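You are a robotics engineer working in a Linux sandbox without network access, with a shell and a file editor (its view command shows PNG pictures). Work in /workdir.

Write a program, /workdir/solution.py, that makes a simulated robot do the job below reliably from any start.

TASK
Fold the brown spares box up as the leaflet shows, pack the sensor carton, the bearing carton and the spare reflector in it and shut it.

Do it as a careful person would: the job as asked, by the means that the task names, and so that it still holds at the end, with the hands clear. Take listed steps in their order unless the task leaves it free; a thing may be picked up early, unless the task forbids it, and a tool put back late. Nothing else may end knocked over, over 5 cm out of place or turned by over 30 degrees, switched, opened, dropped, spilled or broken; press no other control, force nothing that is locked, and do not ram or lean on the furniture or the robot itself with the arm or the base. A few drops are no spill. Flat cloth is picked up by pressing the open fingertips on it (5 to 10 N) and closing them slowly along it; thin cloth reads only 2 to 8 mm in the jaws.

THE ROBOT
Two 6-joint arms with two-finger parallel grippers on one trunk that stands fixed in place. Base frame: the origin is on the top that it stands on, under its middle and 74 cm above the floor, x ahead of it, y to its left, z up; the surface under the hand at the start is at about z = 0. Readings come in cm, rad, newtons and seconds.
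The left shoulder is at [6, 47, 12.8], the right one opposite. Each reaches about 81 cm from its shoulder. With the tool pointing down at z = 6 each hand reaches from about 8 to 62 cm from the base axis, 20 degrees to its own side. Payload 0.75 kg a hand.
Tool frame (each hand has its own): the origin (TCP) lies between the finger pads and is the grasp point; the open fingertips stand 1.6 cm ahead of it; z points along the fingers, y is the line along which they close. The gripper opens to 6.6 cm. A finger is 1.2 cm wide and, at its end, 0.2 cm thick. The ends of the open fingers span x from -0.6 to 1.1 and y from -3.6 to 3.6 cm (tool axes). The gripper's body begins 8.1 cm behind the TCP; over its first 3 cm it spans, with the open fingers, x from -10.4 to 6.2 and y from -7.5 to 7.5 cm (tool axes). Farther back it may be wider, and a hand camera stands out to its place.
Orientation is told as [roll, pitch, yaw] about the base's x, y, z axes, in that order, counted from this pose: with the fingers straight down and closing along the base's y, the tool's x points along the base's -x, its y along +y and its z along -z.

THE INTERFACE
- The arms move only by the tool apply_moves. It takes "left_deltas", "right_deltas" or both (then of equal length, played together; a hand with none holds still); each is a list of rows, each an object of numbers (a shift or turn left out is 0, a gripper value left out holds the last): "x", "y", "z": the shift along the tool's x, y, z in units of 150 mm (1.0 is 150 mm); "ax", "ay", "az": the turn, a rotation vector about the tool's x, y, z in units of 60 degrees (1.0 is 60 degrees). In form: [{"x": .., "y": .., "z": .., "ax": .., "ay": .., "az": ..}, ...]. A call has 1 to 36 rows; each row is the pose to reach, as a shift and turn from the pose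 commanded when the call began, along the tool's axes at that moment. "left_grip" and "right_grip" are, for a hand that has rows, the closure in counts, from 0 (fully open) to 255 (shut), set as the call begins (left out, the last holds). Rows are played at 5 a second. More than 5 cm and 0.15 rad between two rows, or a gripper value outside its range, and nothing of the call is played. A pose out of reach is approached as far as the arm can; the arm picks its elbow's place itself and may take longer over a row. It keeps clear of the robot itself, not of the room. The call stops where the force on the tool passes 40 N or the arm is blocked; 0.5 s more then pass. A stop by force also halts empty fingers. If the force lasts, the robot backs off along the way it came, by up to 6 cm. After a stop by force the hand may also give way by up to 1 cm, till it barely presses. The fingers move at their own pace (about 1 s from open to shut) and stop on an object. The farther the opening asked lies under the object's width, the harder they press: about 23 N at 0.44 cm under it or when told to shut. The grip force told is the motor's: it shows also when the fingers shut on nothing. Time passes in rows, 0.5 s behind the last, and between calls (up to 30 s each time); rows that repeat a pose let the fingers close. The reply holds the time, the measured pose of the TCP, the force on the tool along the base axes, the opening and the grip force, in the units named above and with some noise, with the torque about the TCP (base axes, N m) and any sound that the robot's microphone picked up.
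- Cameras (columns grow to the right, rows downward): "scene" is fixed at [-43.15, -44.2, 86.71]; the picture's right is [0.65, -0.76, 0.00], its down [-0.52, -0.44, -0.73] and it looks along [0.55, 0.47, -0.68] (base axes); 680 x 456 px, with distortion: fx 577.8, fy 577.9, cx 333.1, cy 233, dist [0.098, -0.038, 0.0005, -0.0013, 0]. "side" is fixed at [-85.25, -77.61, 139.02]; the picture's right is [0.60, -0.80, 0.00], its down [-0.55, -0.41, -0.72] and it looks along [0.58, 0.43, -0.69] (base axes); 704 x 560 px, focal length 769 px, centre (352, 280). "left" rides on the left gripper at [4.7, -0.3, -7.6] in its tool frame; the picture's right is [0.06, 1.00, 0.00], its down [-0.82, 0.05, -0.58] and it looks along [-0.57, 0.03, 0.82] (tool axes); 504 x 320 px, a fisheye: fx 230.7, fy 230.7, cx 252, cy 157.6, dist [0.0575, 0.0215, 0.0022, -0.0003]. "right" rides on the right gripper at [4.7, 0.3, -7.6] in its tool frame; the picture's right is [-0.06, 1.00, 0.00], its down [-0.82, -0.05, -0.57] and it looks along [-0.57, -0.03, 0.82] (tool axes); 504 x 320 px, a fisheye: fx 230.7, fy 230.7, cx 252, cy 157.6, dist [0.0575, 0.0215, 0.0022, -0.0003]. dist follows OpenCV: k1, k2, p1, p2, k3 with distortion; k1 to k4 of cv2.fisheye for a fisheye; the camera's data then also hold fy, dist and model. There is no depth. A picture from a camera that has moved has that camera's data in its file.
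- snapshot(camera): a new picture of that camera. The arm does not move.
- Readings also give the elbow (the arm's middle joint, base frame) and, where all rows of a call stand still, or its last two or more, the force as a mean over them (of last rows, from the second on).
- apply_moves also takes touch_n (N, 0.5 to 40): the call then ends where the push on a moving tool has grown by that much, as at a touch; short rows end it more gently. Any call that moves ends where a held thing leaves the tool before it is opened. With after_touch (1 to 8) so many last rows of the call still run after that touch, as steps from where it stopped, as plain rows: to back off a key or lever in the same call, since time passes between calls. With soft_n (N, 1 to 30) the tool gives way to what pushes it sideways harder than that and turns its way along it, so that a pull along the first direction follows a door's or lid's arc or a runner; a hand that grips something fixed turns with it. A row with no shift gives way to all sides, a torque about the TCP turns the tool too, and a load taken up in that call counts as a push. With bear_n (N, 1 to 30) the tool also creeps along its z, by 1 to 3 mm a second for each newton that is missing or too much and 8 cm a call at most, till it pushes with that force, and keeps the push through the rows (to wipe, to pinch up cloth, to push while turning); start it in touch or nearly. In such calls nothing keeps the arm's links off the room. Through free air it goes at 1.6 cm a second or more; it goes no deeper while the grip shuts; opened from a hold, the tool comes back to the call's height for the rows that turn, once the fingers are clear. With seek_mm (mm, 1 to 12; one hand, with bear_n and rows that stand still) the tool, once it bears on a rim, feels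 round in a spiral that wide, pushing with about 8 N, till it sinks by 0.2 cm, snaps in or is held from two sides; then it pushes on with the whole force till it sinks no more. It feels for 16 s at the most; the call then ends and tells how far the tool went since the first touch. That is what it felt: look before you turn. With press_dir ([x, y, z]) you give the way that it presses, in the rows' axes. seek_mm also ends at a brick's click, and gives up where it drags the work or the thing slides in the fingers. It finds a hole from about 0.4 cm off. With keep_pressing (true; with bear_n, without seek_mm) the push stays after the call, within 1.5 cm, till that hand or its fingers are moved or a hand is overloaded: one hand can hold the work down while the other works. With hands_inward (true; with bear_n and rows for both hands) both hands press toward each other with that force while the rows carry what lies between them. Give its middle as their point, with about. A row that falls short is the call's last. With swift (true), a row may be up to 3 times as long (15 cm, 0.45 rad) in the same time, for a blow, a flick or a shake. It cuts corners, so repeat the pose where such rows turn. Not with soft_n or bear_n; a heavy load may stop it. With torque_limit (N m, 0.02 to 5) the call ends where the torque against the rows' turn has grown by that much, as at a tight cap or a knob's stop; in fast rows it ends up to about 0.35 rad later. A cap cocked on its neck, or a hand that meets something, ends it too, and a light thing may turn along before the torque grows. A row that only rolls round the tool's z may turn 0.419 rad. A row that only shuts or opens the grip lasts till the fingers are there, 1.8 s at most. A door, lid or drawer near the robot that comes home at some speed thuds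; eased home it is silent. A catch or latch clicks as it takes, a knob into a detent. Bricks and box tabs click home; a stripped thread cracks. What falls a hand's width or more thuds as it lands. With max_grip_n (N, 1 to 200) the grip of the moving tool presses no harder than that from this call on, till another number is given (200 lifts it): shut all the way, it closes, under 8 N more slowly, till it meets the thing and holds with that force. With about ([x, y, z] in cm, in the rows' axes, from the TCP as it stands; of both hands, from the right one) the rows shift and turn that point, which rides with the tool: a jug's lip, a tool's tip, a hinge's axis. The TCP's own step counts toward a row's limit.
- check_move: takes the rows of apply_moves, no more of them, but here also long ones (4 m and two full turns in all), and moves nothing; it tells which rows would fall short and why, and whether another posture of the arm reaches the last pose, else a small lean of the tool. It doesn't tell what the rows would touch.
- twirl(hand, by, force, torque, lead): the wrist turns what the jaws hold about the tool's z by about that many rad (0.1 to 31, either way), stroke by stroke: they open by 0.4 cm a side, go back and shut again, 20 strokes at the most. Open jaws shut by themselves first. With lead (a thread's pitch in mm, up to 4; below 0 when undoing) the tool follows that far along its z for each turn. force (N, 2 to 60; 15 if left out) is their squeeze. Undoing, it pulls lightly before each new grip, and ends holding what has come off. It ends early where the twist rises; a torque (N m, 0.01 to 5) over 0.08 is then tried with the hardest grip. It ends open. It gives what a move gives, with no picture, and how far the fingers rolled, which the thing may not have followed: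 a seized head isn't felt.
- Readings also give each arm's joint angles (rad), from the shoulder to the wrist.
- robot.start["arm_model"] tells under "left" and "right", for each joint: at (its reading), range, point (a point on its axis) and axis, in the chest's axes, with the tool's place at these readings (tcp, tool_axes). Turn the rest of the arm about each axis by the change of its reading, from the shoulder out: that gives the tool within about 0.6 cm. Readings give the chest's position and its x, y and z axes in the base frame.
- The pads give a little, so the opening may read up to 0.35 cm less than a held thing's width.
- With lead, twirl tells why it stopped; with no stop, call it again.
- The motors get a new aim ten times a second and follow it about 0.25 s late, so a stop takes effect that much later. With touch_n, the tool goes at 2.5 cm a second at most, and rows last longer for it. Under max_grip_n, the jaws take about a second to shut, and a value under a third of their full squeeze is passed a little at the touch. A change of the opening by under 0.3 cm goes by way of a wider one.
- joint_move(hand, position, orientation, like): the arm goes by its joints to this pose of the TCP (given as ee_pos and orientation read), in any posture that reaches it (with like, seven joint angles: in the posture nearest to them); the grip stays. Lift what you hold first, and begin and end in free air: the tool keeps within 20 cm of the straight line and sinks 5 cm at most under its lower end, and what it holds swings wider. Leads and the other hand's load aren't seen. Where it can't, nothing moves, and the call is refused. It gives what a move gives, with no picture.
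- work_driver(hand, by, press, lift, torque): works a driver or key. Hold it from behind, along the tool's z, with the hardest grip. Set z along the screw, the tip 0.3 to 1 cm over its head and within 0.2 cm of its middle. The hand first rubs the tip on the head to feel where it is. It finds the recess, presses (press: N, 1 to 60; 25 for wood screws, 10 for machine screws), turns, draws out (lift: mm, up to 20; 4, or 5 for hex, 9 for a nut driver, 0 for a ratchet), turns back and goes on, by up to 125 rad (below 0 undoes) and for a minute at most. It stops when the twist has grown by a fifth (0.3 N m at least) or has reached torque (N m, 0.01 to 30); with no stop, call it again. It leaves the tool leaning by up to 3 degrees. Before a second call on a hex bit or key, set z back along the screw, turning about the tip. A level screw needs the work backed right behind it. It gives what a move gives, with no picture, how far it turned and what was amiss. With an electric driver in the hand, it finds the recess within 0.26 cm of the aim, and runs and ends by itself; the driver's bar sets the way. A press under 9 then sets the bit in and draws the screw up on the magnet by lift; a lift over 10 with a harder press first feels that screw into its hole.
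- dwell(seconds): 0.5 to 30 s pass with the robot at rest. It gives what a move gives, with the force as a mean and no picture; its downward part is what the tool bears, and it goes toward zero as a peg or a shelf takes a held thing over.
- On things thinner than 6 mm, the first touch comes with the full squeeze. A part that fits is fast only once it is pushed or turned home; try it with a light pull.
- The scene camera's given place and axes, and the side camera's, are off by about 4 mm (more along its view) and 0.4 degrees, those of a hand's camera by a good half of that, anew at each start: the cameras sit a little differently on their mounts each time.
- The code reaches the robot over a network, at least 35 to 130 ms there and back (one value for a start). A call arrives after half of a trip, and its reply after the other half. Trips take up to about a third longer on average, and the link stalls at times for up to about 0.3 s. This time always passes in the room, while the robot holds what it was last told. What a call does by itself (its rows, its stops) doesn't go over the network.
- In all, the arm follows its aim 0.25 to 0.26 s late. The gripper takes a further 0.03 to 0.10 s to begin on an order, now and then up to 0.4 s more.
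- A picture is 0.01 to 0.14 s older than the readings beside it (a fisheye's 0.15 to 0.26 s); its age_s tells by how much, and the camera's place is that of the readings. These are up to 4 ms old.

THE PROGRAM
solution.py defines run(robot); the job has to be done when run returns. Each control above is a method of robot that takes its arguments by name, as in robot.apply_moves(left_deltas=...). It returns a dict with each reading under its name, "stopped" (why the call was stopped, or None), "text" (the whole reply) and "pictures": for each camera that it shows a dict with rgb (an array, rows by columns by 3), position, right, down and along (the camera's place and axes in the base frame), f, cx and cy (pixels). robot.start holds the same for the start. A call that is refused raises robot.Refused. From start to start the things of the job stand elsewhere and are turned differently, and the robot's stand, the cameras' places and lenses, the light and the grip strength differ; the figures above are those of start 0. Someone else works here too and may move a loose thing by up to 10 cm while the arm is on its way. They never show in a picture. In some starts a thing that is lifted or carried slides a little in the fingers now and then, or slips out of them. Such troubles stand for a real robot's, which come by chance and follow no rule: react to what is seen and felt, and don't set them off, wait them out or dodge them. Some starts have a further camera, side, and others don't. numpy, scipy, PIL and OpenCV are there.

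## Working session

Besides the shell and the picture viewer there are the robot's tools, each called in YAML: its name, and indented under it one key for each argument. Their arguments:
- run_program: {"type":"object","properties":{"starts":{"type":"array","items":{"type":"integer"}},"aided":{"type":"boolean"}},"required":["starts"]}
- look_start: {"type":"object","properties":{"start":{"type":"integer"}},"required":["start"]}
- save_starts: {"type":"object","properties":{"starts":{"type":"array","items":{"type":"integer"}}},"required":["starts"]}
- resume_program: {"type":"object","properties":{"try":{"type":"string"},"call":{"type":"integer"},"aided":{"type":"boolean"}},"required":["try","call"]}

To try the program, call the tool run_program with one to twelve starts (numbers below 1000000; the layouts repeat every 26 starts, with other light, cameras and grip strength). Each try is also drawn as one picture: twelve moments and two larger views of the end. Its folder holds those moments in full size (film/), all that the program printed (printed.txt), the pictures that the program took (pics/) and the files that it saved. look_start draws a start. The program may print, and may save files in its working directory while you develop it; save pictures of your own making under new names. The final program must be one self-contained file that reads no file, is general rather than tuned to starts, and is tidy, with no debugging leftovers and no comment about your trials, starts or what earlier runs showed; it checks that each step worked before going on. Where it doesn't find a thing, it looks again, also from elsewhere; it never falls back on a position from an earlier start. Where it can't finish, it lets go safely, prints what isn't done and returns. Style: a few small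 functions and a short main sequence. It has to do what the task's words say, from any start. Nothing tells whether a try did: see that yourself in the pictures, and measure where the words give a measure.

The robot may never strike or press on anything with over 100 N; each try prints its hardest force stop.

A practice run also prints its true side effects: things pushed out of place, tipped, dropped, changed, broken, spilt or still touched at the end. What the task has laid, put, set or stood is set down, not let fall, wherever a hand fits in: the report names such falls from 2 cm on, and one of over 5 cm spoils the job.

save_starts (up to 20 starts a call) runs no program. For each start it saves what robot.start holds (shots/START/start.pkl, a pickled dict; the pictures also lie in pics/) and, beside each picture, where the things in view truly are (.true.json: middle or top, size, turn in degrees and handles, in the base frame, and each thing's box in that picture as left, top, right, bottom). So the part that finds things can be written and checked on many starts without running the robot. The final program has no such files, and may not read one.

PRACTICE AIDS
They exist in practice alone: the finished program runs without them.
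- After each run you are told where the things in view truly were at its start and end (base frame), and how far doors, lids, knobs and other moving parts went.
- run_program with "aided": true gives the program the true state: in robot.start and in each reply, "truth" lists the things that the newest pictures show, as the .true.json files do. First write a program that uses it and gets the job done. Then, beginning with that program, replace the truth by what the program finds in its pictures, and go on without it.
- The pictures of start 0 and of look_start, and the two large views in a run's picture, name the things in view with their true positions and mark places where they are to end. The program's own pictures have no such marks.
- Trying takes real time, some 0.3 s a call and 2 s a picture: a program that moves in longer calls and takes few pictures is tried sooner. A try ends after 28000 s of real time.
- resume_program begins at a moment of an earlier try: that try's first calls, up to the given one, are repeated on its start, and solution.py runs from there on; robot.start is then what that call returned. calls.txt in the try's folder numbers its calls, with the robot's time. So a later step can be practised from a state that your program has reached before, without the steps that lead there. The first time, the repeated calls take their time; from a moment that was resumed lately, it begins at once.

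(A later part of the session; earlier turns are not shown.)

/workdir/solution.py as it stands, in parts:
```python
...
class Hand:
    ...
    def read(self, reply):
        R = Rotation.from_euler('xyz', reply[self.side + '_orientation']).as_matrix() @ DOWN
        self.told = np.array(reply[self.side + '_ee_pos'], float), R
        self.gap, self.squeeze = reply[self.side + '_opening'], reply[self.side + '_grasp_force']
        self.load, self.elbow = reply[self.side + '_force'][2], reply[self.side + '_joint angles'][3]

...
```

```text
truly, at the start (base frame, cm): brown spares box middle [12.9, -14.2, 0.2], turned -179.0 degrees; sensor carton middle [21.7, 22.4, 1.5], turned -78.0 degrees; brown spares box inside top [12.9, -14.3, 0.3], turned -179.0 degrees; bearing carton middle [13.8, 21.1, 1.4], turned -78.0 degrees; spare reflector middle [5.9, 19.8, 1.3], turned -85.0 degrees; brown spares box left front ear middle [23.9, -3.3, 0.2], turned to -0.0 degrees (shut 90.0, open 0.0); leaflet middle [44.0, -13.6, 13.3], turned -81.0 degrees; brown spares box left side middle [24.0, -14.1, 0.2], turned to 0.0 degrees (shut 90.0, open 0.0); brown spares box wall top middle [12.8, -0.9, 0.2], turned to -0.0 degrees (shut 90.0, open 0.0); brown spares box inner wall middle [12.8, 1.8, 0.2], turned to 0.0 degrees (shut 90.0, open 0.0); brown spares box front wall middle [12.8, -3.6, 0.2], turned to -0.0 degrees (shut 90.0, open 0.0); orange wiper middle [30.2, 40.7, 1.9], its own corners [[20.3, 38.6, 2.6], [21.5, 46.3, 0.1], [40.1, 50.6, 0.1], [27.3, 36.2, 1.0]], 28% lying open; spares tray middle [13.8, 21.1, 0.7], turned -81.0 degrees; brown spares box left back ear middle [24.1, -24.6, 0.2], turned to 0.0 degrees (shut 90.0, open 0.0); brown spares box right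 front ear middle [1.8, -3.5, 0.2], turned to -0.0 degrees (shut 90.0, open 0.0); blue t-shirt middle [52.2, 42.6, 4.6], its own corners (two of the hem, then the upper outer ends) [[42.3, 46.9, 0.2], [45.5, 45.0, 0.1], [42.5, 38.6, 3.1], [42.5, 40.1, 0.4]], the middle of its top edge [58.0, 40.4, 7.9], 13% lying open
truly, at the end (base frame, cm): brown spares box middle [19.4, -6.0, 0.2], turned 179.0 degrees; sensor carton middle [16.2, -9.0, 1.4], turned -2.0 degrees; brown spares box inside top [19.4, -6.1, 0.3], turned 179.0 degrees; bearing carton middle [23.9, -6.0, 1.3], turned -90.0 degrees; spare reflector middle [16.5, -3.5, 1.2], turned -2.0 degrees; orange wiper middle [30.2, 40.7, 1.9], its own corners [[20.3, 38.6, 2.6], [21.5, 46.3, 0.1], [40.1, 50.6, 0.1], [27.3, 36.2, 1.0]], 28% lying open; blue t-shirt middle [52.2, 42.6, 4.6], its own corners (two of the hem, then the upper outer ends) [[42.3, 46.9, 0.2], [45.5, 45.0, 0.1], [42.5, 38.6, 3.1], [42.5, 40.1, 0.4]], the middle of its top edge [58.0, 40.4, 7.9], 13% lying open; brown spares box left back ear middle [25.2, -13.9, 2.6], turned to 89.7 degrees (shut 90.0, open 0.0); brown spares box back wall middle [19.2, -14.2, 2.6], turned to 87.5 degrees (shut 90.0, open 0.0); leaflet middle [45.5, -13.7, 13.3], turned -85.0 degrees; brown spares box right back ear middle [13.3, -13.7, 2.6], turned to 89.7 degrees (shut 90.0, open 0.0); spares tray middle [13.8, 21.1, 0.7], turned -81.0 degrees; brown spares box lid middle [19.4, -6.7, 4.7], turned to 94.6 degrees (shut 90.0, open 0.0); brown spares box left lid wing middle [27.7, -6.6, 2.8], turned to 87.8 degrees (shut 90.0, open 0.0); brown spares box left side middle [28.1, -6.2, 2.6], turned to 89.6 degrees (shut 90.0, open 0.0); brown spares box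 right lid wing middle [11.2, -6.2, 2.8], turned to 89.1 degrees (shut 90.0, open 0.0)
truly, parts that move: brown spares box left front ear turns from 90 (shut) to 0 (open) degrees: -0 at the start, -1.2 to 148.2 on the way, 89.6 at the end; brown spares box left side turns from 90 (shut) to 0 (open) degrees: 0 at the start, 0 to 132.2 on the way, 89.6 at the end; brown spares box wall top turns from 90 (shut) to 0 (open) degrees: -0 at the start, -0.4 to 98.2 on the way, 80.6 at the end; brown spares box inner wall turns from 90 (shut) to 0 (open) degrees: 0 at the start, 0 to 107.6 on the way, 98.4 at the end; brown spares box front wall turns from 90 (shut) to 0 (open) degrees: -0 at the start, -1.8 to 90.6 on the way, 89.5 at the end; brown spares box left back ear turns from 90 (shut) to 0 (open) degrees: 0 at the start, 0 to 150.8 on the way, 89.7 at the end; brown spares box right front ear turns from 90 (shut) to 0 (open) degrees: -0 at the start, -0.6 to 148.7 on the way, 89.6 at the end; brown spares box left lid wing turns from 90 (shut) to 0 (open) degrees: 0 at the start, -0.2 to 151.5 on the way, 87.8 at the end

start 78017: the program ran to its end; ended at 1272 s after 582 calls; force stops 0; side effects: none; picture: runs/096_start78017/film.png
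truly, at the start (base frame, cm): brown spares box middle [10.3, -19.7, 0.2], turned 172.0 degrees; sensor carton middle [9.0, 15.0, 1.5], turned 93.0 degrees; brown spares box inside top [10.3, -19.9, 0.3], turned 172.0 degrees; bearing carton middle [17.0, 14.9, 1.4], turned 93.0 degrees; spare reflector middle [25.0, 14.9, 1.3], turned 86.0 degrees; brown spares box left front ear middle [22.7, -10.6, 0.2], turned to -0.0 degrees (shut 90.0, open 0.0); leaflet middle [47.4, -16.3, 13.3], turned -103.0 degrees; brown spares box left side middle [21.3, -21.2, 0.2], turned to 0.0 degrees (shut 90.0, open 0.0); brown spares box wall top middle [12.1, -6.5, 0.2], turned to -0.0 degrees (shut 90.0, open 0.0); brown spares box inner wall middle [12.4, -3.9, 0.2], turned to 0.0 degrees (shut 90.0, open 0.0); brown spares box front wall middle [11.7, -9.3, 0.2], turned to -0.0 degrees (shut 90.0, open 0.0); spares tray middle [17.0, 14.9, 0.7], turned 90.0 degrees; orange wiper middle [35.2, 35.7, 1.9], its own corners [[25.3, 33.6, 2.6], [26.5, 41.3, 0.1], [45.1, 45.6, 0.1], [32.3, 31.3, 1.0]], 28% lying open; brown spares box left back ear middle [19.8, -31.6, 0.2], turned to 0.0 degrees (shut 90.0, open 0.0); brown spares box right front ear middle [0.8, -7.6, 0.2], turned to -0.0 degrees (shut 90.0, open 0.0); brown spares box back wall middle [8.9, -30.2, 0.2], turned to -0.0 degrees (shut 90.0, open 0.0)
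truly, at the end (base frame, cm): brown spares box middle [19.2, -6.3, 0.2], turned -179.0 degrees; sensor carton middle [16.9, -9.6, 1.4], turned -178.0 degrees; brown spares box inside top [19.2, -6.5, 0.3], turned -179.0 degrees; bearing carton middle [23.3, -6.4, 1.3], turned 91.0 degrees; spare reflector middle [15.8, -4.2, 1.2], turned 1.0 degrees; orange wiper middle [35.2, 35.7, 1.9], its own corners [[25.3, 33.6, 2.6], [26.5, 41.3, 0.1], [45.1, 45.6, 0.1], [32.3, 31.3, 1.0]], 28% lying open; blue t-shirt middle [57.1, 37.6, 4.6], its own corners (two of the hem, then the upper outer ends) [[47.3, 41.9, 0.2], [50.5, 40.1, 0.1], [47.4, 33.6, 3.1], [47.5, 35.1, 0.4]], the middle of its top edge [63.0, 35.5, 7.9], 13% lying open; brown spares box left back ear middle [25.3, -14.0, 2.6], turned to 89.5 degrees (shut 90.0, open 0.0); brown spares box back wall middle [19.4, -14.5, 2.6], turned to 88.6 degrees (shut 90.0, open 0.0); leaflet middle [48.3, -16.1, 13.3], turned -101.0 degrees; brown spares box right back ear middle [13.4, -14.3, 2.6], turned to 89.5 degrees (shut 90.0, open 0.0); brown spares box lid middle [19.2, -6.9, 4.6], turned to 93.9 degrees (shut 90.0, open 0.0); brown spares box left lid wing middle [27.4, -6.5, 2.8], turned to 89.5 degrees (shut 90.0, open 0.0); brown spares box left side middle [27.8, -6.1, 2.6], turned to 89.5 degrees (shut 90.0, open 0.0); spares tray middle [17.0, 14.9, 0.7], turned 90.0 degrees; brown spares box right lid wing middle [11.0, -6.9, 2.8], turned to 89.1 degrees (shut 90.0, open 0.0)
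truly, parts that move: brown spares box left front ear turns from 90 (shut) to 0 (open) degrees: -0 at the start, -0.3 to 147.5 on the way, 89.6 at the end; brown spares box left side turns from 90 (shut) to 0 (open) degrees: 0 at the start, 0 to 130.8 on the way, 89.5 at the end; brown spares box wall top turns from 90 (shut) to 0 (open) degrees: -0 at the start, -0.4 to 98 on the way, 79.7 at the end; brown spares box inner wall turns from 90 (shut) to 0 (open) degrees: 0 at the start, 0 to 108.4 on the way, 99.3 at the end; brown spares box front wall turns from 90 (shut) to 0 (open) degrees: -0 at the start, -2.5 to 90.6 on the way, 89.5 at the end; brown spares box left back ear turns from 90 (shut) to 0 (open) degrees: 0 at the start, -1.1 to 149.5 on the way, 89.5 at the end; brown spares box right front ear turns from 90 (shut) to 0 (open) degrees: -0 at the start, -0.5 to 146.9 on the way, 89.6 at the end; brown spares box back wall turns from 90 (shut) to 0 (open) degrees: -0 at the start, -1.6 to 90.5 on the way, 88.6 at the end

start 130020: the program ran to its end; ended at 1380 s after 639 calls; force stops 0; side effects: none; picture: runs/096_start130020/film.png
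truly, at the start (base frame, cm): brown spares box middle [15.2, -18.1, 0.2], turned -174.0 degrees; sensor carton middle [22.6, 13.5, 1.5], turned -96.0 degrees; brown spares box inside top [15.2, -18.2, 0.3], turned -174.0 degrees; bearing carton middle [14.7, 14.7, 1.4], turned -96.0 degrees; spare reflector middle [6.8, 16.0, 1.3], turned -103.0 degrees; leaflet middle [49.0, -14.8, 13.3], turned -94.0 degrees; brown spares box left side middle [26.2, -16.8, 0.2], turned to 0.0 degrees (shut 90.0, open 0.0); brown spares box left front ear middle [25.0, -6.1, 0.2], turned to -0.0 degrees (shut 90.0, open 0.0); brown spares box left back ear middle [27.4, -27.3, 0.2], turned to 0.0 degrees (shut 90.0, open 0.0); brown spares box front wall middle [14.0, -7.5, 0.2], turned to -0.0 degrees (shut 90.0, open 0.0); brown spares box wall top middle [13.7, -4.8, 0.2], turned to -0.0 degrees (shut 90.0, open 0.0); brown spares box inner wall middle [13.4, -2.2, 0.2], turned to 0.0 degrees (shut 90.0, open 0.0); brown spares box back wall middle [16.4, -28.6, 0.2], turned to -0.0 degrees (shut 90.0, open 0.0); spares tray middle [14.7, 14.7, 0.7], turned -99.0 degrees; orange wiper middle [35.2, 35.7, 1.9], its own corners [[25.3, 33.6, 2.6], [26.5, 41.3, 0.1], [45.1, 45.6, 0.1], [32.3, 31.2, 1.0]], 28% lying open; brown spares box left lid wing middle [27.6, -37.7, 0.2], turned to 0.0 degrees (shut 90.0, open 0.0)
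truly, at the end (base frame, cm): brown spares box middle [19.6, -5.2, 0.2], turned -178.0 degrees; sensor carton middle [16.8, -8.3, 1.4], turned -179.0 degrees; brown spares box inside top [19.6, -5.3, 0.3], turned -178.0 degrees; bearing carton middle [24.3, -5.2, 1.3], turned -88.0 degrees; spare reflector middle [16.7, -2.7, 1.2], turned -178.0 degrees; orange wiper middle [35.2, 35.7, 1.9], its own corners [[25.3, 33.6, 2.6], [26.5, 41.3, 0.1], [45.1, 45.6, 0.1], [32.3, 31.2, 1.0]], 28% lying open; blue t-shirt middle [57.2, 37.6, 4.6], its own corners (two of the hem, then the upper outer ends) [[47.3, 41.9, 0.2], [50.5, 40.0, 0.1], [47.5, 33.6, 3.1], [47.5, 35.1, 0.4]], the middle of its top edge [63.0, 35.4, 7.9], 13% lying open; brown spares box left back ear middle [25.8, -12.8, 2.6], turned to 89.5 degrees (shut 90.0, open 0.0); brown spares box back wall middle [19.8, -13.4, 2.6], turned to 87.5 degrees (shut 90.0, open 0.0); leaflet middle [49.0, -14.8, 13.3], turned -94.0 degrees; brown spares box right back ear middle [13.9, -13.2, 2.6], turned to 89.5 degrees (shut 90.0, open 0.0); brown spares box lid middle [19.6, -5.9, 4.6], turned to 94.8 degrees (shut 90.0, open 0.0); brown spares box left lid wing middle [27.8, -5.4, 2.8], turned to 89.0 degrees (shut 90.0, open 0.0); brown spares box left side middle [28.2, -4.9, 2.6], turned to 89.6 degrees (shut 90.0, open 0.0); spares tray middle [14.7, 14.7, 0.7], turned -99.0 degrees; brown spares box right lid wing middle [11.3, -5.9, 2.8], turned to 88.2 degrees (shut 90.0, open 0.0)
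truly, parts that move: brown spares box left side turns from 90 (shut) to 0 (open) degrees: 0 at the start, 0 to 131.5 on the way, 89.6 at the end; brown spares box left front ear turns from 90 (shut) to 0 (open) degrees: -0 at the start, -1.3 to 147.6 on the way, 89.6 at the end; brown spares box left back ear turns from 90 (shut) to 0 (open) degrees: 0 at the start, -0.7 to 148.7 on the way, 89.5 at the end; brown spares box front wall turns from 90 (shut) to 0 (open) degrees: -0 at the start, -1.9 to 90.6 on the way, 89.4 at the end; brown spares box wall top turns from 90 (shut) to 0 (open) degrees: -0 at the start, -0.3 to 98.3 on the way, 91.2 at the end; brown spares box inner wall turns from 90 (shut) to 0 (open) degrees: 0 at the start, 0 to 108.5 on the way, 87.9 at the end; brown spares box back wall turns from 90 (shut) to 0 (open) degrees: -0 at the start, -1.5 to 90.6 on the way, 87.5 at the end; brown spares box left lid wing turns from 90 (shut) to 0 (open) degrees: 0 at the start, 0 to 151.2 on the way, 89 at the end

start 390022: the program ran to its end; ended at 1285 s after 606 calls; force stops 0; side effects: none; picture: runs/096_start390022/film.png
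truly, at the start (base frame, cm): brown spares box middle [16.8, -16.8, 0.2], turned 151.0 degrees; sensor carton middle [20.6, 10.3, 1.5], turned -177.0 degrees; brown spares box inside top [16.7, -16.9, 0.3], turned 151.0 degrees; bearing carton middle [20.7, 18.3, 1.4], turned -177.0 degrees; spare reflector middle [20.7, 26.3, 1.3], turned 176.0 degrees; leaflet middle [48.0, -8.1, 13.3], turned -93.0 degrees; brown spares box left front ear middle [31.7, -12.7, 0.2], turned to -0.0 degrees (shut 90.0, open 0.0); brown spares box wall top middle [23.3, -5.1, 0.2], turned to -0.0 degrees (shut 90.0, open 0.0); brown spares box inner wall middle [24.6, -2.8, 0.2], turned to 0.0 degrees (shut 90.0, open 0.0); brown spares box front wall middle [22.0, -7.5, 0.2], turned to -0.0 degrees (shut 90.0, open 0.0); brown spares box left side middle [26.5, -22.1, 0.2], turned to 0.0 degrees (shut 90.0, open 0.0); spares tray middle [20.7, 18.3, 0.7], turned 180.0 degrees; brown spares box right front ear middle [12.4, -2.0, 0.2], turned to -0.0 degrees (shut 90.0, open 0.0); orange wiper middle [35.2, 35.7, 1.9], its own corners [[25.3, 33.6, 2.6], [26.5, 41.3, 0.1], [45.1, 45.6, 0.1], [32.3, 31.3, 1.0]], 28% lying open; brown spares box left back ear middle [21.3, -31.3, 0.2], turned to 0.0 degrees (shut 90.0, open 0.0); brown spares box right side middle [7.1, -11.4, 0.2], turned to 0.0 degrees (shut 90.0, open 0.0)
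truly, at the end (base frame, cm): brown spares box middle [19.2, -6.4, 0.2], turned -179.0 degrees; sensor carton middle [16.4, -9.9, 1.4], turned -178.0 degrees; brown spares box inside top [19.2, -6.6, 0.3], turned -179.0 degrees; bearing carton middle [23.7, -6.8, 1.3], turned -178.0 degrees; spare reflector middle [16.3, -4.3, 1.2], turned -179.0 degrees; orange wiper middle [35.2, 35.7, 1.9], its own corners [[25.3, 33.6, 2.6], [26.5, 41.3, 0.1], [45.1, 45.6, 0.1], [32.3, 31.3, 1.0]], 28% lying open; blue t-shirt middle [57.1, 37.6, 4.6], its own corners (two of the hem, then the upper outer ends) [[47.3, 41.9, 0.2], [50.5, 40.1, 0.1], [47.4, 33.6, 3.1], [47.5, 35.1, 0.4]], the middle of its top edge [63.0, 35.5, 7.9], 13% lying open; brown spares box left back ear middle [25.3, -14.2, 2.6], turned to 89.4 degrees (shut 90.0, open 0.0); brown spares box back wall middle [19.3, -14.7, 2.6], turned to 87.5 degrees (shut 90.0, open 0.0); spares tray middle [20.7, 18.3, 0.7], turned 180.0 degrees; brown spares box right back ear middle [13.4, -14.4, 2.6], turned to 89.4 degrees (shut 90.0, open 0.0); brown spares box lid middle [19.2, -7.2, 4.7], turned to 94.3 degrees (shut 90.0, open 0.0); brown spares box left lid wing middle [27.4, -6.7, 2.9], turned to 88.2 degrees (shut 90.0, open 0.0); brown spares box left side middle [27.8, -6.3, 2.6], turned to 89.6 degrees (shut 90.0, open 0.0); leaflet middle [48.0, -8.1, 13.3], turned -93.0 degrees; brown spares box right lid wing middle [11.0, -7.1, 2.9], turned to 90.5 degrees (shut 90.0, open 0.0)
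truly, parts that move: brown spares box left front ear turns from 90 (shut) to 0 (open) degrees: -0 at the start, -1.2 to 145.5 on the way, 89.6 at the end; brown spares box wall top turns from 90 (shut) to 0 (open) degrees: -0 at the start, -0.5 to 98.3 on the way, 80.1 at the end; brown spares box inner wall turns from 90 (shut) to 0 (open) degrees: 0 at the start, 0 to 106.9 on the way, 98.9 at the end; brown spares box front wall turns from 90 (shut) to 0 (open) degrees: -0 at the start, -1.2 to 90.6 on the way, 89.5 at the end; brown spares box left side turns from 90 (shut) to 0 (open) degrees: 0 at the start, 0 to 131.6 on the way, 89.6 at the end; brown spares box right front ear turns from 90 (shut) to 0 (open) degrees: -0 at the start, -0.9 to 147.1 on the way, 89.6 at the end; brown spares box left back ear turns from 90 (shut) to 0 (open) degrees: 0 at the start, -0.6 to 150.1 on the way, 89.4 at the end; brown spares box right side turns from 90 (shut) to 0 (open) degrees: 0 at the start, 0 to 129.9 on the way, 89.6 at the end

start 650013: the program ran to its end; ended at 1264 s after 587 calls; force stops 0; side effects: none; picture: runs/096_start650013/film.png
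truly, at the start (base frame, cm): brown spares box middle [7.9, -15.1, 0.2], turned -178.0 degrees; sensor carton middle [16.8, 13.7, 1.5], turned 109.0 degrees; brown spares box inside top [7.9, -15.3, 0.3], turned -178.0 degrees; bearing carton middle [24.5, 16.0, 1.4], turned 109.0 degrees; spare reflector middle [32.1, 18.2, 1.3], turned 102.0 degrees; spares tray middle [24.5, 16.0, 0.7], turned 106.0 degrees; leaflet middle [48.2, -26.7, 13.3], turned -74.0 degrees; orange wiper middle [35.2, 35.7, 1.9], its own corners [[25.3, 33.6, 2.6], [26.5, 41.3, 0.1], [45.1, 45.6, 0.1], [32.3, 31.3, 1.0]], 28% lying open; brown spares box left side middle [19.0, -14.8, 0.2], turned to 0.0 degrees (shut 90.0, open 0.0); brown spares box left front ear middle [18.6, -4.1, 0.2], turned to -0.0 degrees (shut 90.0, open 0.0); brown spares box left back ear middle [19.2, -25.4, 0.2], turned to 0.0 degrees (shut 90.0, open 0.0); blue t-shirt middle [57.1, 37.6, 4.6], its own corners (two of the hem, then the upper outer ends) [[47.3, 41.9, 0.2], [50.5, 40.1, 0.1], [47.4, 33.6, 3.1], [47.5, 35.1, 0.4]], the middle of its top edge [63.0, 35.5, 7.9], 13% lying open; brown spares box front wall middle [7.6, -4.6, 0.2], turned to -0.0 degrees (shut 90.0, open 0.0); brown spares box wall top middle [7.5, -1.8, 0.2], turned to -0.0 degrees (shut 90.0, open 0.0); brown spares box inner wall middle [7.5, 0.9, 0.2], turned to 0.0 degrees (shut 90.0, open 0.0); brown spares box left lid wing middle [18.5, -35.8, 0.2], turned to 0.0 degrees (shut 90.0, open 0.0)
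truly, at the end (base frame, cm): brown spares box middle [18.2, -5.3, 0.2], turned -180.0 degrees; sensor carton middle [15.5, -8.3, 1.4], turned -179.0 degrees; brown spares box inside top [18.2, -5.4, 0.3], turned -180.0 degrees; bearing carton middle [22.7, -5.4, 1.3], turned 90.0 degrees; spare reflector middle [15.6, -3.0, 1.2], turned -179.0 degrees; orange wiper middle [35.2, 35.7, 1.9], its own corners [[25.3, 33.6, 2.6], [26.5, 41.3, 0.1], [45.1, 45.6, 0.1], [32.3, 31.3, 1.0]], 28% lying open; leaflet middle [48.2, -26.7, 13.3], turned -74.0 degrees; blue t-shirt middle [57.1, 37.6, 4.6], its own corners (two of the hem, then the upper outer ends) [[47.3, 41.9, 0.2], [50.5, 40.1, 0.1], [47.4, 33.6, 3.1], [47.5, 35.1, 0.4]], the middle of its top edge [63.0, 35.5, 7.9], 13% lying open; brown spares box left back ear middle [24.2, -13.1, 2.6], turned to 89.6 degrees (shut 90.0, open 0.0); brown spares box back wall middle [18.3, -13.5, 2.6], turned to 87.5 degrees (shut 90.0, open 0.0); brown spares box right back ear middle [12.3, -13.1, 2.6], turned to 89.6 degrees (shut 90.0, open 0.0); spares tray middle [24.5, 16.0, 0.7], turned 106.0 degrees; brown spares box lid middle [18.2, -6.0, 4.6], turned to 94.9 degrees (shut 90.0, open 0.0); brown spares box left lid wing middle [26.5, -5.7, 2.8], turned to 88.0 degrees (shut 90.0, open 0.0); brown spares box left side middle [26.9, -5.2, 2.6], turned to 89.7 degrees (shut 90.0, open 0.0); brown spares box right lid wing middle [10.0, -5.8, 2.8], turned to 88.5 degrees (shut 90.0, open 0.0)
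truly, parts that move: brown spares box left side turns from 90 (shut) to 0 (open) degrees: 0 at the start, 0 to 132.4 on the way, 89.7 at the end; brown spares box left front ear turns from 90 (shut) to 0 (open) degrees: -0 at the start, -1 to 151.1 on the way, 89.6 at the end; brown spares box left back ear turns from 90 (shut) to 0 (open) degrees: 0 at the start, 0 to 147 on the way, 89.6 at the end; brown spares box front wall turns from 90 (shut) to 0 (open) degrees: -0 at the start, -3.7 to 90.6 on the way, 89.5 at the end; brown spares box wall top turns from 90 (shut) to 0 (open) degrees: -0 at the start, -0.4 to 98.3 on the way, 78.3 at the end; brown spares box inner wall turns from 90 (shut) to 0 (open) degrees: 0 at the start, 0 to 107.1 on the way, 100.7 at the end; brown spares box left lid wing turns from 90 (shut) to 0 (open) degrees: 0 at the start, -0.1 to 147.9 on the way, 88 at the end; brown spares box lid turns from 90 (shut) to 0 (open) degrees: 0 at the start, -1.1 to 94.9 on the way, 94.9 at the end

start 910006: the program ran to its end; ended at 1275 s after 596 calls; force stops 0; side effects: none; picture: runs/096_start910006/film.png
truly, at the start (base frame, cm): brown spares box middle [11.3, -23.0, 0.2], turned -144.0 degrees; sensor carton middle [18.3, 10.1, 1.5], turned 109.0 degrees; brown spares box inside top [11.4, -23.2, 0.3], turned -144.0 degrees; bearing carton middle [26.0, 12.3, 1.4], turned 109.0 degrees; spare reflector middle [33.7, 14.5, 1.3], turned 102.0 degrees; leaflet middle [50.0, -22.8, 13.3], turned -80.0 degrees; spares tray middle [26.0, 12.3, 0.7], turned 106.0 degrees; brown spares box left lid wing middle [31.8, -33.9, 0.2], turned to 0.0 degrees (shut 90.0, open 0.0); brown spares box lid flap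 middle [29.2, -47.4, 0.2], turned to 0.0 degrees (shut 90.0, open 0.0); brown spares box lid middle [23.5, -39.6, 0.2], turned to 0.0 degrees (shut 90.0, open 0.0); brown spares box left back ear middle [26.4, -24.9, 0.2], turned to 0.0 degrees (shut 90.0, open 0.0); brown spares box left front ear middle [13.8, -7.8, 0.2], turned to -0.0 degrees (shut 90.0, open 0.0); brown spares box back wall middle [17.5, -31.6, 0.2], turned to -0.0 degrees (shut 90.0, open 0.0); brown spares box left side middle [20.2, -16.5, 0.2], turned to 0.0 degrees (shut 90.0, open 0.0); brown spares box right lid wing middle [15.6, -45.9, 0.2], turned to 0.0 degrees (shut 90.0, open 0.0); orange wiper middle [35.2, 35.7, 1.9], its own corners [[25.3, 33.6, 2.6], [26.5, 41.3, 0.1], [45.1, 45.6, 0.1], [32.3, 31.2, 1.0]], 28% lying open
truly, at the end (base frame, cm): brown spares box middle [19.7, -6.6, 0.2], turned -180.0 degrees; sensor carton middle [16.7, -9.9, 1.4], turned -179.0 degrees; brown spares box inside top [19.7, -6.8, 0.3], turned -180.0 degrees; bearing carton middle [23.9, -7.1, 1.3], turned 90.0 degrees; spare reflector middle [16.6, -4.3, 1.2], turned -179.0 degrees; orange wiper middle [35.2, 35.7, 1.9], its own corners [[25.3, 33.6, 2.6], [26.5, 41.3, 0.1], [45.1, 45.6, 0.1], [32.3, 31.2, 1.0]], 28% lying open; leaflet middle [50.0, -22.8, 13.3], turned -80.0 degrees; blue t-shirt middle [57.2, 37.6, 4.6], its own corners (two of the hem, then the upper outer ends) [[47.3, 41.9, 0.2], [50.5, 40.0, 0.1], [47.5, 33.6, 3.1], [47.5, 35.1, 0.4]], the middle of its top edge [63.0, 35.4, 7.9], 13% lying open; brown spares box left back ear middle [25.7, -14.4, 2.6], turned to 89.5 degrees (shut 90.0, open 0.0); brown spares box back wall middle [19.7, -14.9, 2.6], turned to 87.5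 degrees (shut 90.0, open 0.0); brown spares box right back ear middle [13.8, -14.5, 2.6], turned to 89.5 degrees (shut 90.0, open 0.0); brown spares box lid middle [19.7, -7.3, 4.6], turned to 94.7 degrees (shut 90.0, open 0.0); brown spares box left lid wing middle [27.9, -7.1, 2.8], turned to 90.1 degrees (shut 90.0, open 0.0); brown spares box left side middle [28.4, -6.6, 2.6], turned to 89.6 degrees (shut 90.0, open 0.0); spares tray middle [26.0, 12.3, 0.7], turned 106.0 degrees; brown spares box right lid wing middle [11.5, -7.2, 2.8], turned to 89.9 degrees (shut 90.0, open 0.0)
truly, parts that move: brown spares box left lid wing turns from 90 (shut) to 0 (open) degrees: 0 at the start, -0.1 to 151.6 on the way, 90.1 at the end; brown spares box lid flap turns from 90 (shut) to 0 (open) degrees: 0 at the start, -19.7 to 134.5 on the way, 85 at the end; brown spares box lid turns from 90 (shut) to 0 (open) degrees: 0 at the start, -0.9 to 94.7 on the way, 94.7 at the end; brown spares box left back ear turns from 90 (shut) to 0 (open) degrees: 0 at the start, -0.6 to 147.4 on the way, 89.5 at the end; brown spares box left front ear turns from 90 (shut) to 0 (open) degrees: -0 at the start, -0.7 to 149.7 on the way, 89.6 at the end; brown spares box back wall turns from 90 (shut) to 0 (open) degrees: -0 at the start, -1.2 to 90.5 on the way, 87.5 at the end; brown spares box left side turns from 90 (shut) to 0 (open) degrees: 0 at the start, -0.1 to 131.7 on the way, 89.6 at the end; brown spares box right lid wing turns from 90 (shut) to 0 (open) degrees: 0 at the start, 0 to 151.6 on the way, 89.9 at the end

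start 234009: the program ran to its end; ended at 1316 s after 603 calls; force stops 0; side effects: none; picture: runs/096_start234009/film.png
truly, at the start (base frame, cm): brown spares box middle [17.3, -22.3, 0.2], turned -175.0 degrees; sensor carton middle [34.7, 11.8, 1.5], turned -91.0 degrees; brown spares box inside top [17.3, -22.5, 0.3], turned -175.0 degrees; bearing carton middle [26.7, 12.4, 1.4], turned -91.0 degrees; spare reflector middle [18.7, 13.0, 1.3], turned -98.0 degrees; leaflet middle [48.7, -24.8, 13.3], turned -94.0 degrees; spares tray middle [26.7, 12.4, 0.7], turned -94.0 degrees; brown spares box left side middle [28.3, -21.3, 0.2], turned to 0.0 degrees (shut 90.0, open 0.0); brown spares box left back ear middle [29.2, -31.8, 0.2], turned to 0.0 degrees (shut 90.0, open 0.0); brown spares box left front ear middle [27.3, -10.6, 0.2], turned to -0.0 degrees (shut 90.0, open 0.0); brown spares box back wall middle [18.2, -32.8, 0.2], turned to -0.0 degrees (shut 90.0, open 0.0); brown spares box left lid wing middle [29.1, -42.3, 0.2], turned to 0.0 degrees (shut 90.0, open 0.0); brown spares box inner wall middle [15.9, -6.3, 0.2], turned to 0.0 degrees (shut 90.0, open 0.0); brown spares box wall top middle [16.1, -9.0, 0.2], turned to -0.0 degrees (shut 90.0, open 0.0); brown spares box front wall middle [16.3, -11.7, 0.2], turned to -0.0 degrees (shut 90.0, open 0.0); brown spares box lid middle [19.0, -42.8, 0.2], turned to 0.0 degrees (shut 90.0, open 0.0)
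truly, at the end (base frame, cm): brown spares box middle [19.0, -5.9, 0.2], turned 179.0 degrees; sensor carton middle [15.8, -9.2, 1.4], turned 179.0 degrees; brown spares box inside top [19.0, -6.0, 0.3], turned 179.0 degrees; bearing carton middle [23.1, -6.4, 1.3], turned 179.0 degrees; spare reflector middle [15.7, -3.7, 1.2], turned 178.0 degrees; orange wiper middle [35.2, 35.7, 1.9], its own corners [[25.3, 33.6, 2.6], [26.5, 41.3, 0.1], [45.1, 45.6, 0.1], [32.3, 31.3, 1.0]], 28% lying open; leaflet middle [48.7, -24.8, 13.3], turned -94.0 degrees; blue t-shirt middle [57.1, 37.6, 4.6], its own corners (two of the hem, then the upper outer ends) [[47.3, 41.9, 0.2], [50.5, 40.1, 0.1], [47.4, 33.6, 3.1], [47.5, 35.1, 0.4]], the middle of its top edge [63.0, 35.5, 7.9], 13% lying open; brown spares box left back ear middle [24.8, -13.8, 2.6], turned to 89.7 degrees (shut 90.0, open 0.0); brown spares box back wall middle [18.9, -14.1, 2.6], turned to 87.5 degrees (shut 90.0, open 0.0); brown spares box right back ear middle [12.9, -13.6, 2.6], turned to 89.7 degrees (shut 90.0, open 0.0); brown spares box lid middle [19.0, -6.6, 4.6], turned to 94.9 degrees (shut 90.0, open 0.0); brown spares box left lid wing middle [27.2, -6.4, 2.8], turned to 87.8 degrees (shut 90.0, open 0.0); spares tray middle [26.7, 12.4, 0.7], turned -94.0 degrees; brown spares box left side middle [27.6, -6.0, 2.6], turned to 89.6 degrees (shut 90.0, open 0.0); brown spares box right lid wing middle [10.8, -6.2, 2.8], turned to 89.8 degrees (shut 90.0, open 0.0)
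truly, parts that move: brown spares box left side turns from 90 (shut) to 0 (open) degrees: 0 at the start, 0 to 132.1 on the way, 89.6 at the end; brown spares box left back ear turns from 90 (shut) to 0 (open) degrees: 0 at the start, -0.7 to 150.3 on the way, 89.7 at the end; brown spares box left front ear turns from 90 (shut) to 0 (open) degrees: -0 at the start, -0.7 to 145 on the way, 89.6 at the end; brown spares box back wall turns from 90 (shut) to 0 (open) degrees: -0 at the start, -1.4 to 90.5 on the way, 87.5 at the end; brown spares box left lid wing turns from 90 (shut) to 0 (open) degrees: 0 at the start, -0.4 to 148.9 on the way, 87.8 at the end; brown spares box inner wall turns from 90 (shut) to 0 (open) degrees: 0 at the start, 0 to 109.1 on the way, 99.4 at the end; brown spares box wall top turns from 90 (shut) to 0 (open) degrees: -0 at the start, -0.4 to 98.2 on the way, 79.6 at the end; brown spares box front wall turns from 90 (shut) to 0 (open) degrees: -0 at the start, -1.7 to 90.6 on the way, 89.5 at the end
```

```bash
cd /workdir && ls -la solution.py && wc -l solution.py && python -c "import ast;ast.parse(open('solution.py').read());print('parses')" && grep -nE "truth|open\(|pickle|imwrite|np\.load|\.save\(" solution.py; ls -d runs/096_*; ls runs/096_start270; cat runs/096_start270/printed.txt | head -40
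```

```text
-rw-r--r-- 1 agent agent 63018 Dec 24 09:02 solution.py
1331 solution.py
parses
runs/096_start130020
runs/096_start234009
runs/096_start260
runs/096_start263
runs/096_start270
runs/096_start284
runs/096_start285
runs/096_start31212
runs/096_start390022
runs/096_start650013
runs/096_start78017
runs/096_start910006
calls.txt
film
film.png
pics
printed.txt
solution.py
```

View /workdir/runs/096_start270/film.png

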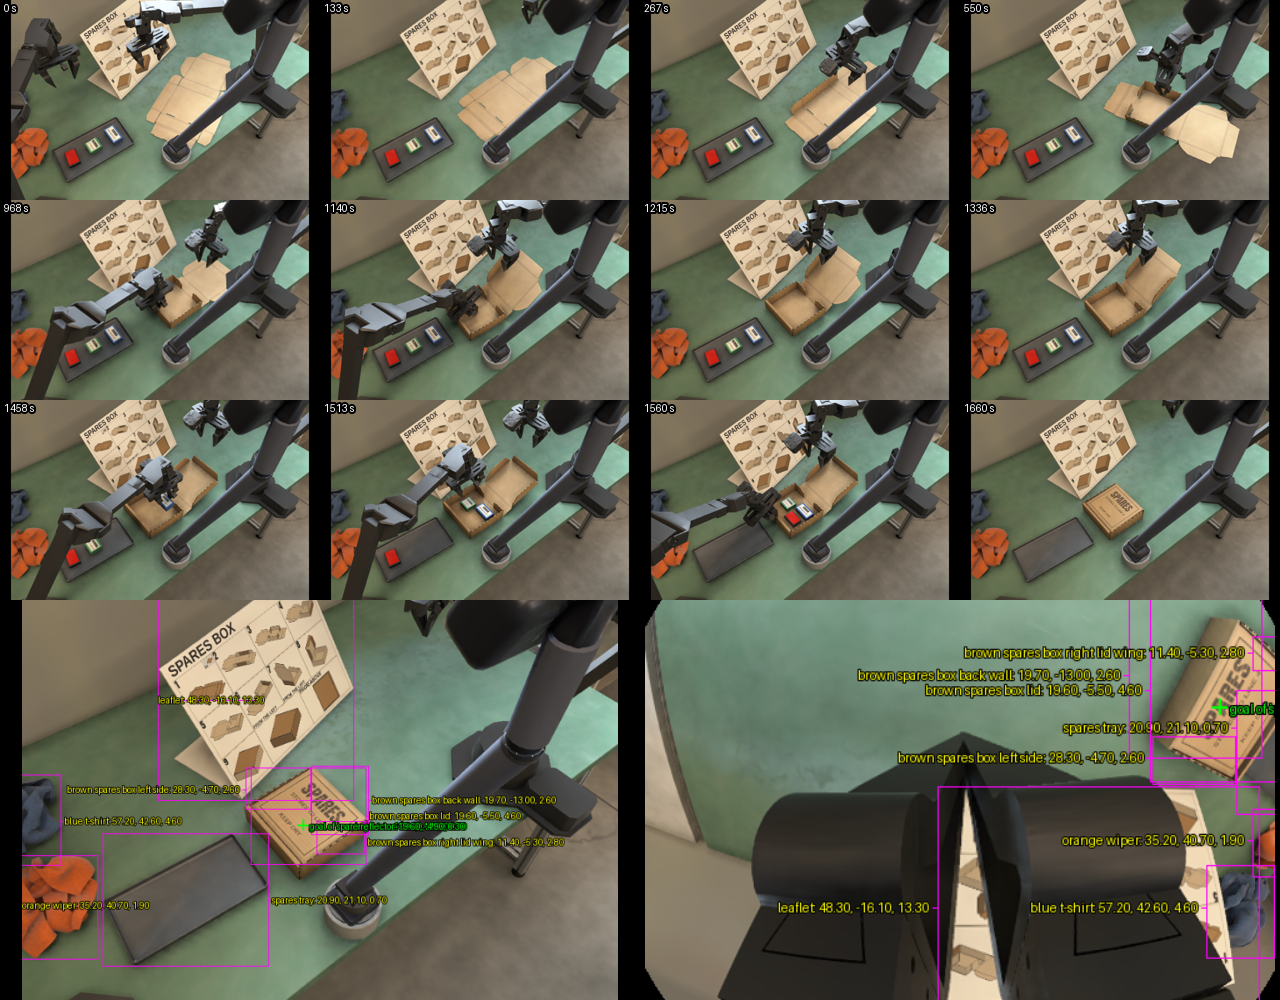

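```bash
cd /workdir && for d in runs/096_*; do cmp -s solution.py $d/solution.py && echo "$d same, printed $(wc -c < $d/printed.txt) bytes" || echo "$d DIFFERS"; done
```

```text
runs/096_start130020 same, printed 0 bytes
runs/096_start234009 same, printed 0 bytes
runs/096_start260 same, printed 0 bytes
runs/096_start263 same, printed 0 bytes
runs/096_start270 same, printed 0 bytes
runs/096_start284 same, printed 0 bytes
runs/096_start285 same, printed 0 bytes
runs/096_start31212 same, printed 0 bytes
runs/096_start390022 same, printed 0 bytes
runs/096_start650013 same, printed 0 bytes
runs/096_start78017 same, printed 0 bytes
runs/096_start910006 same, printed 0 bytes
```

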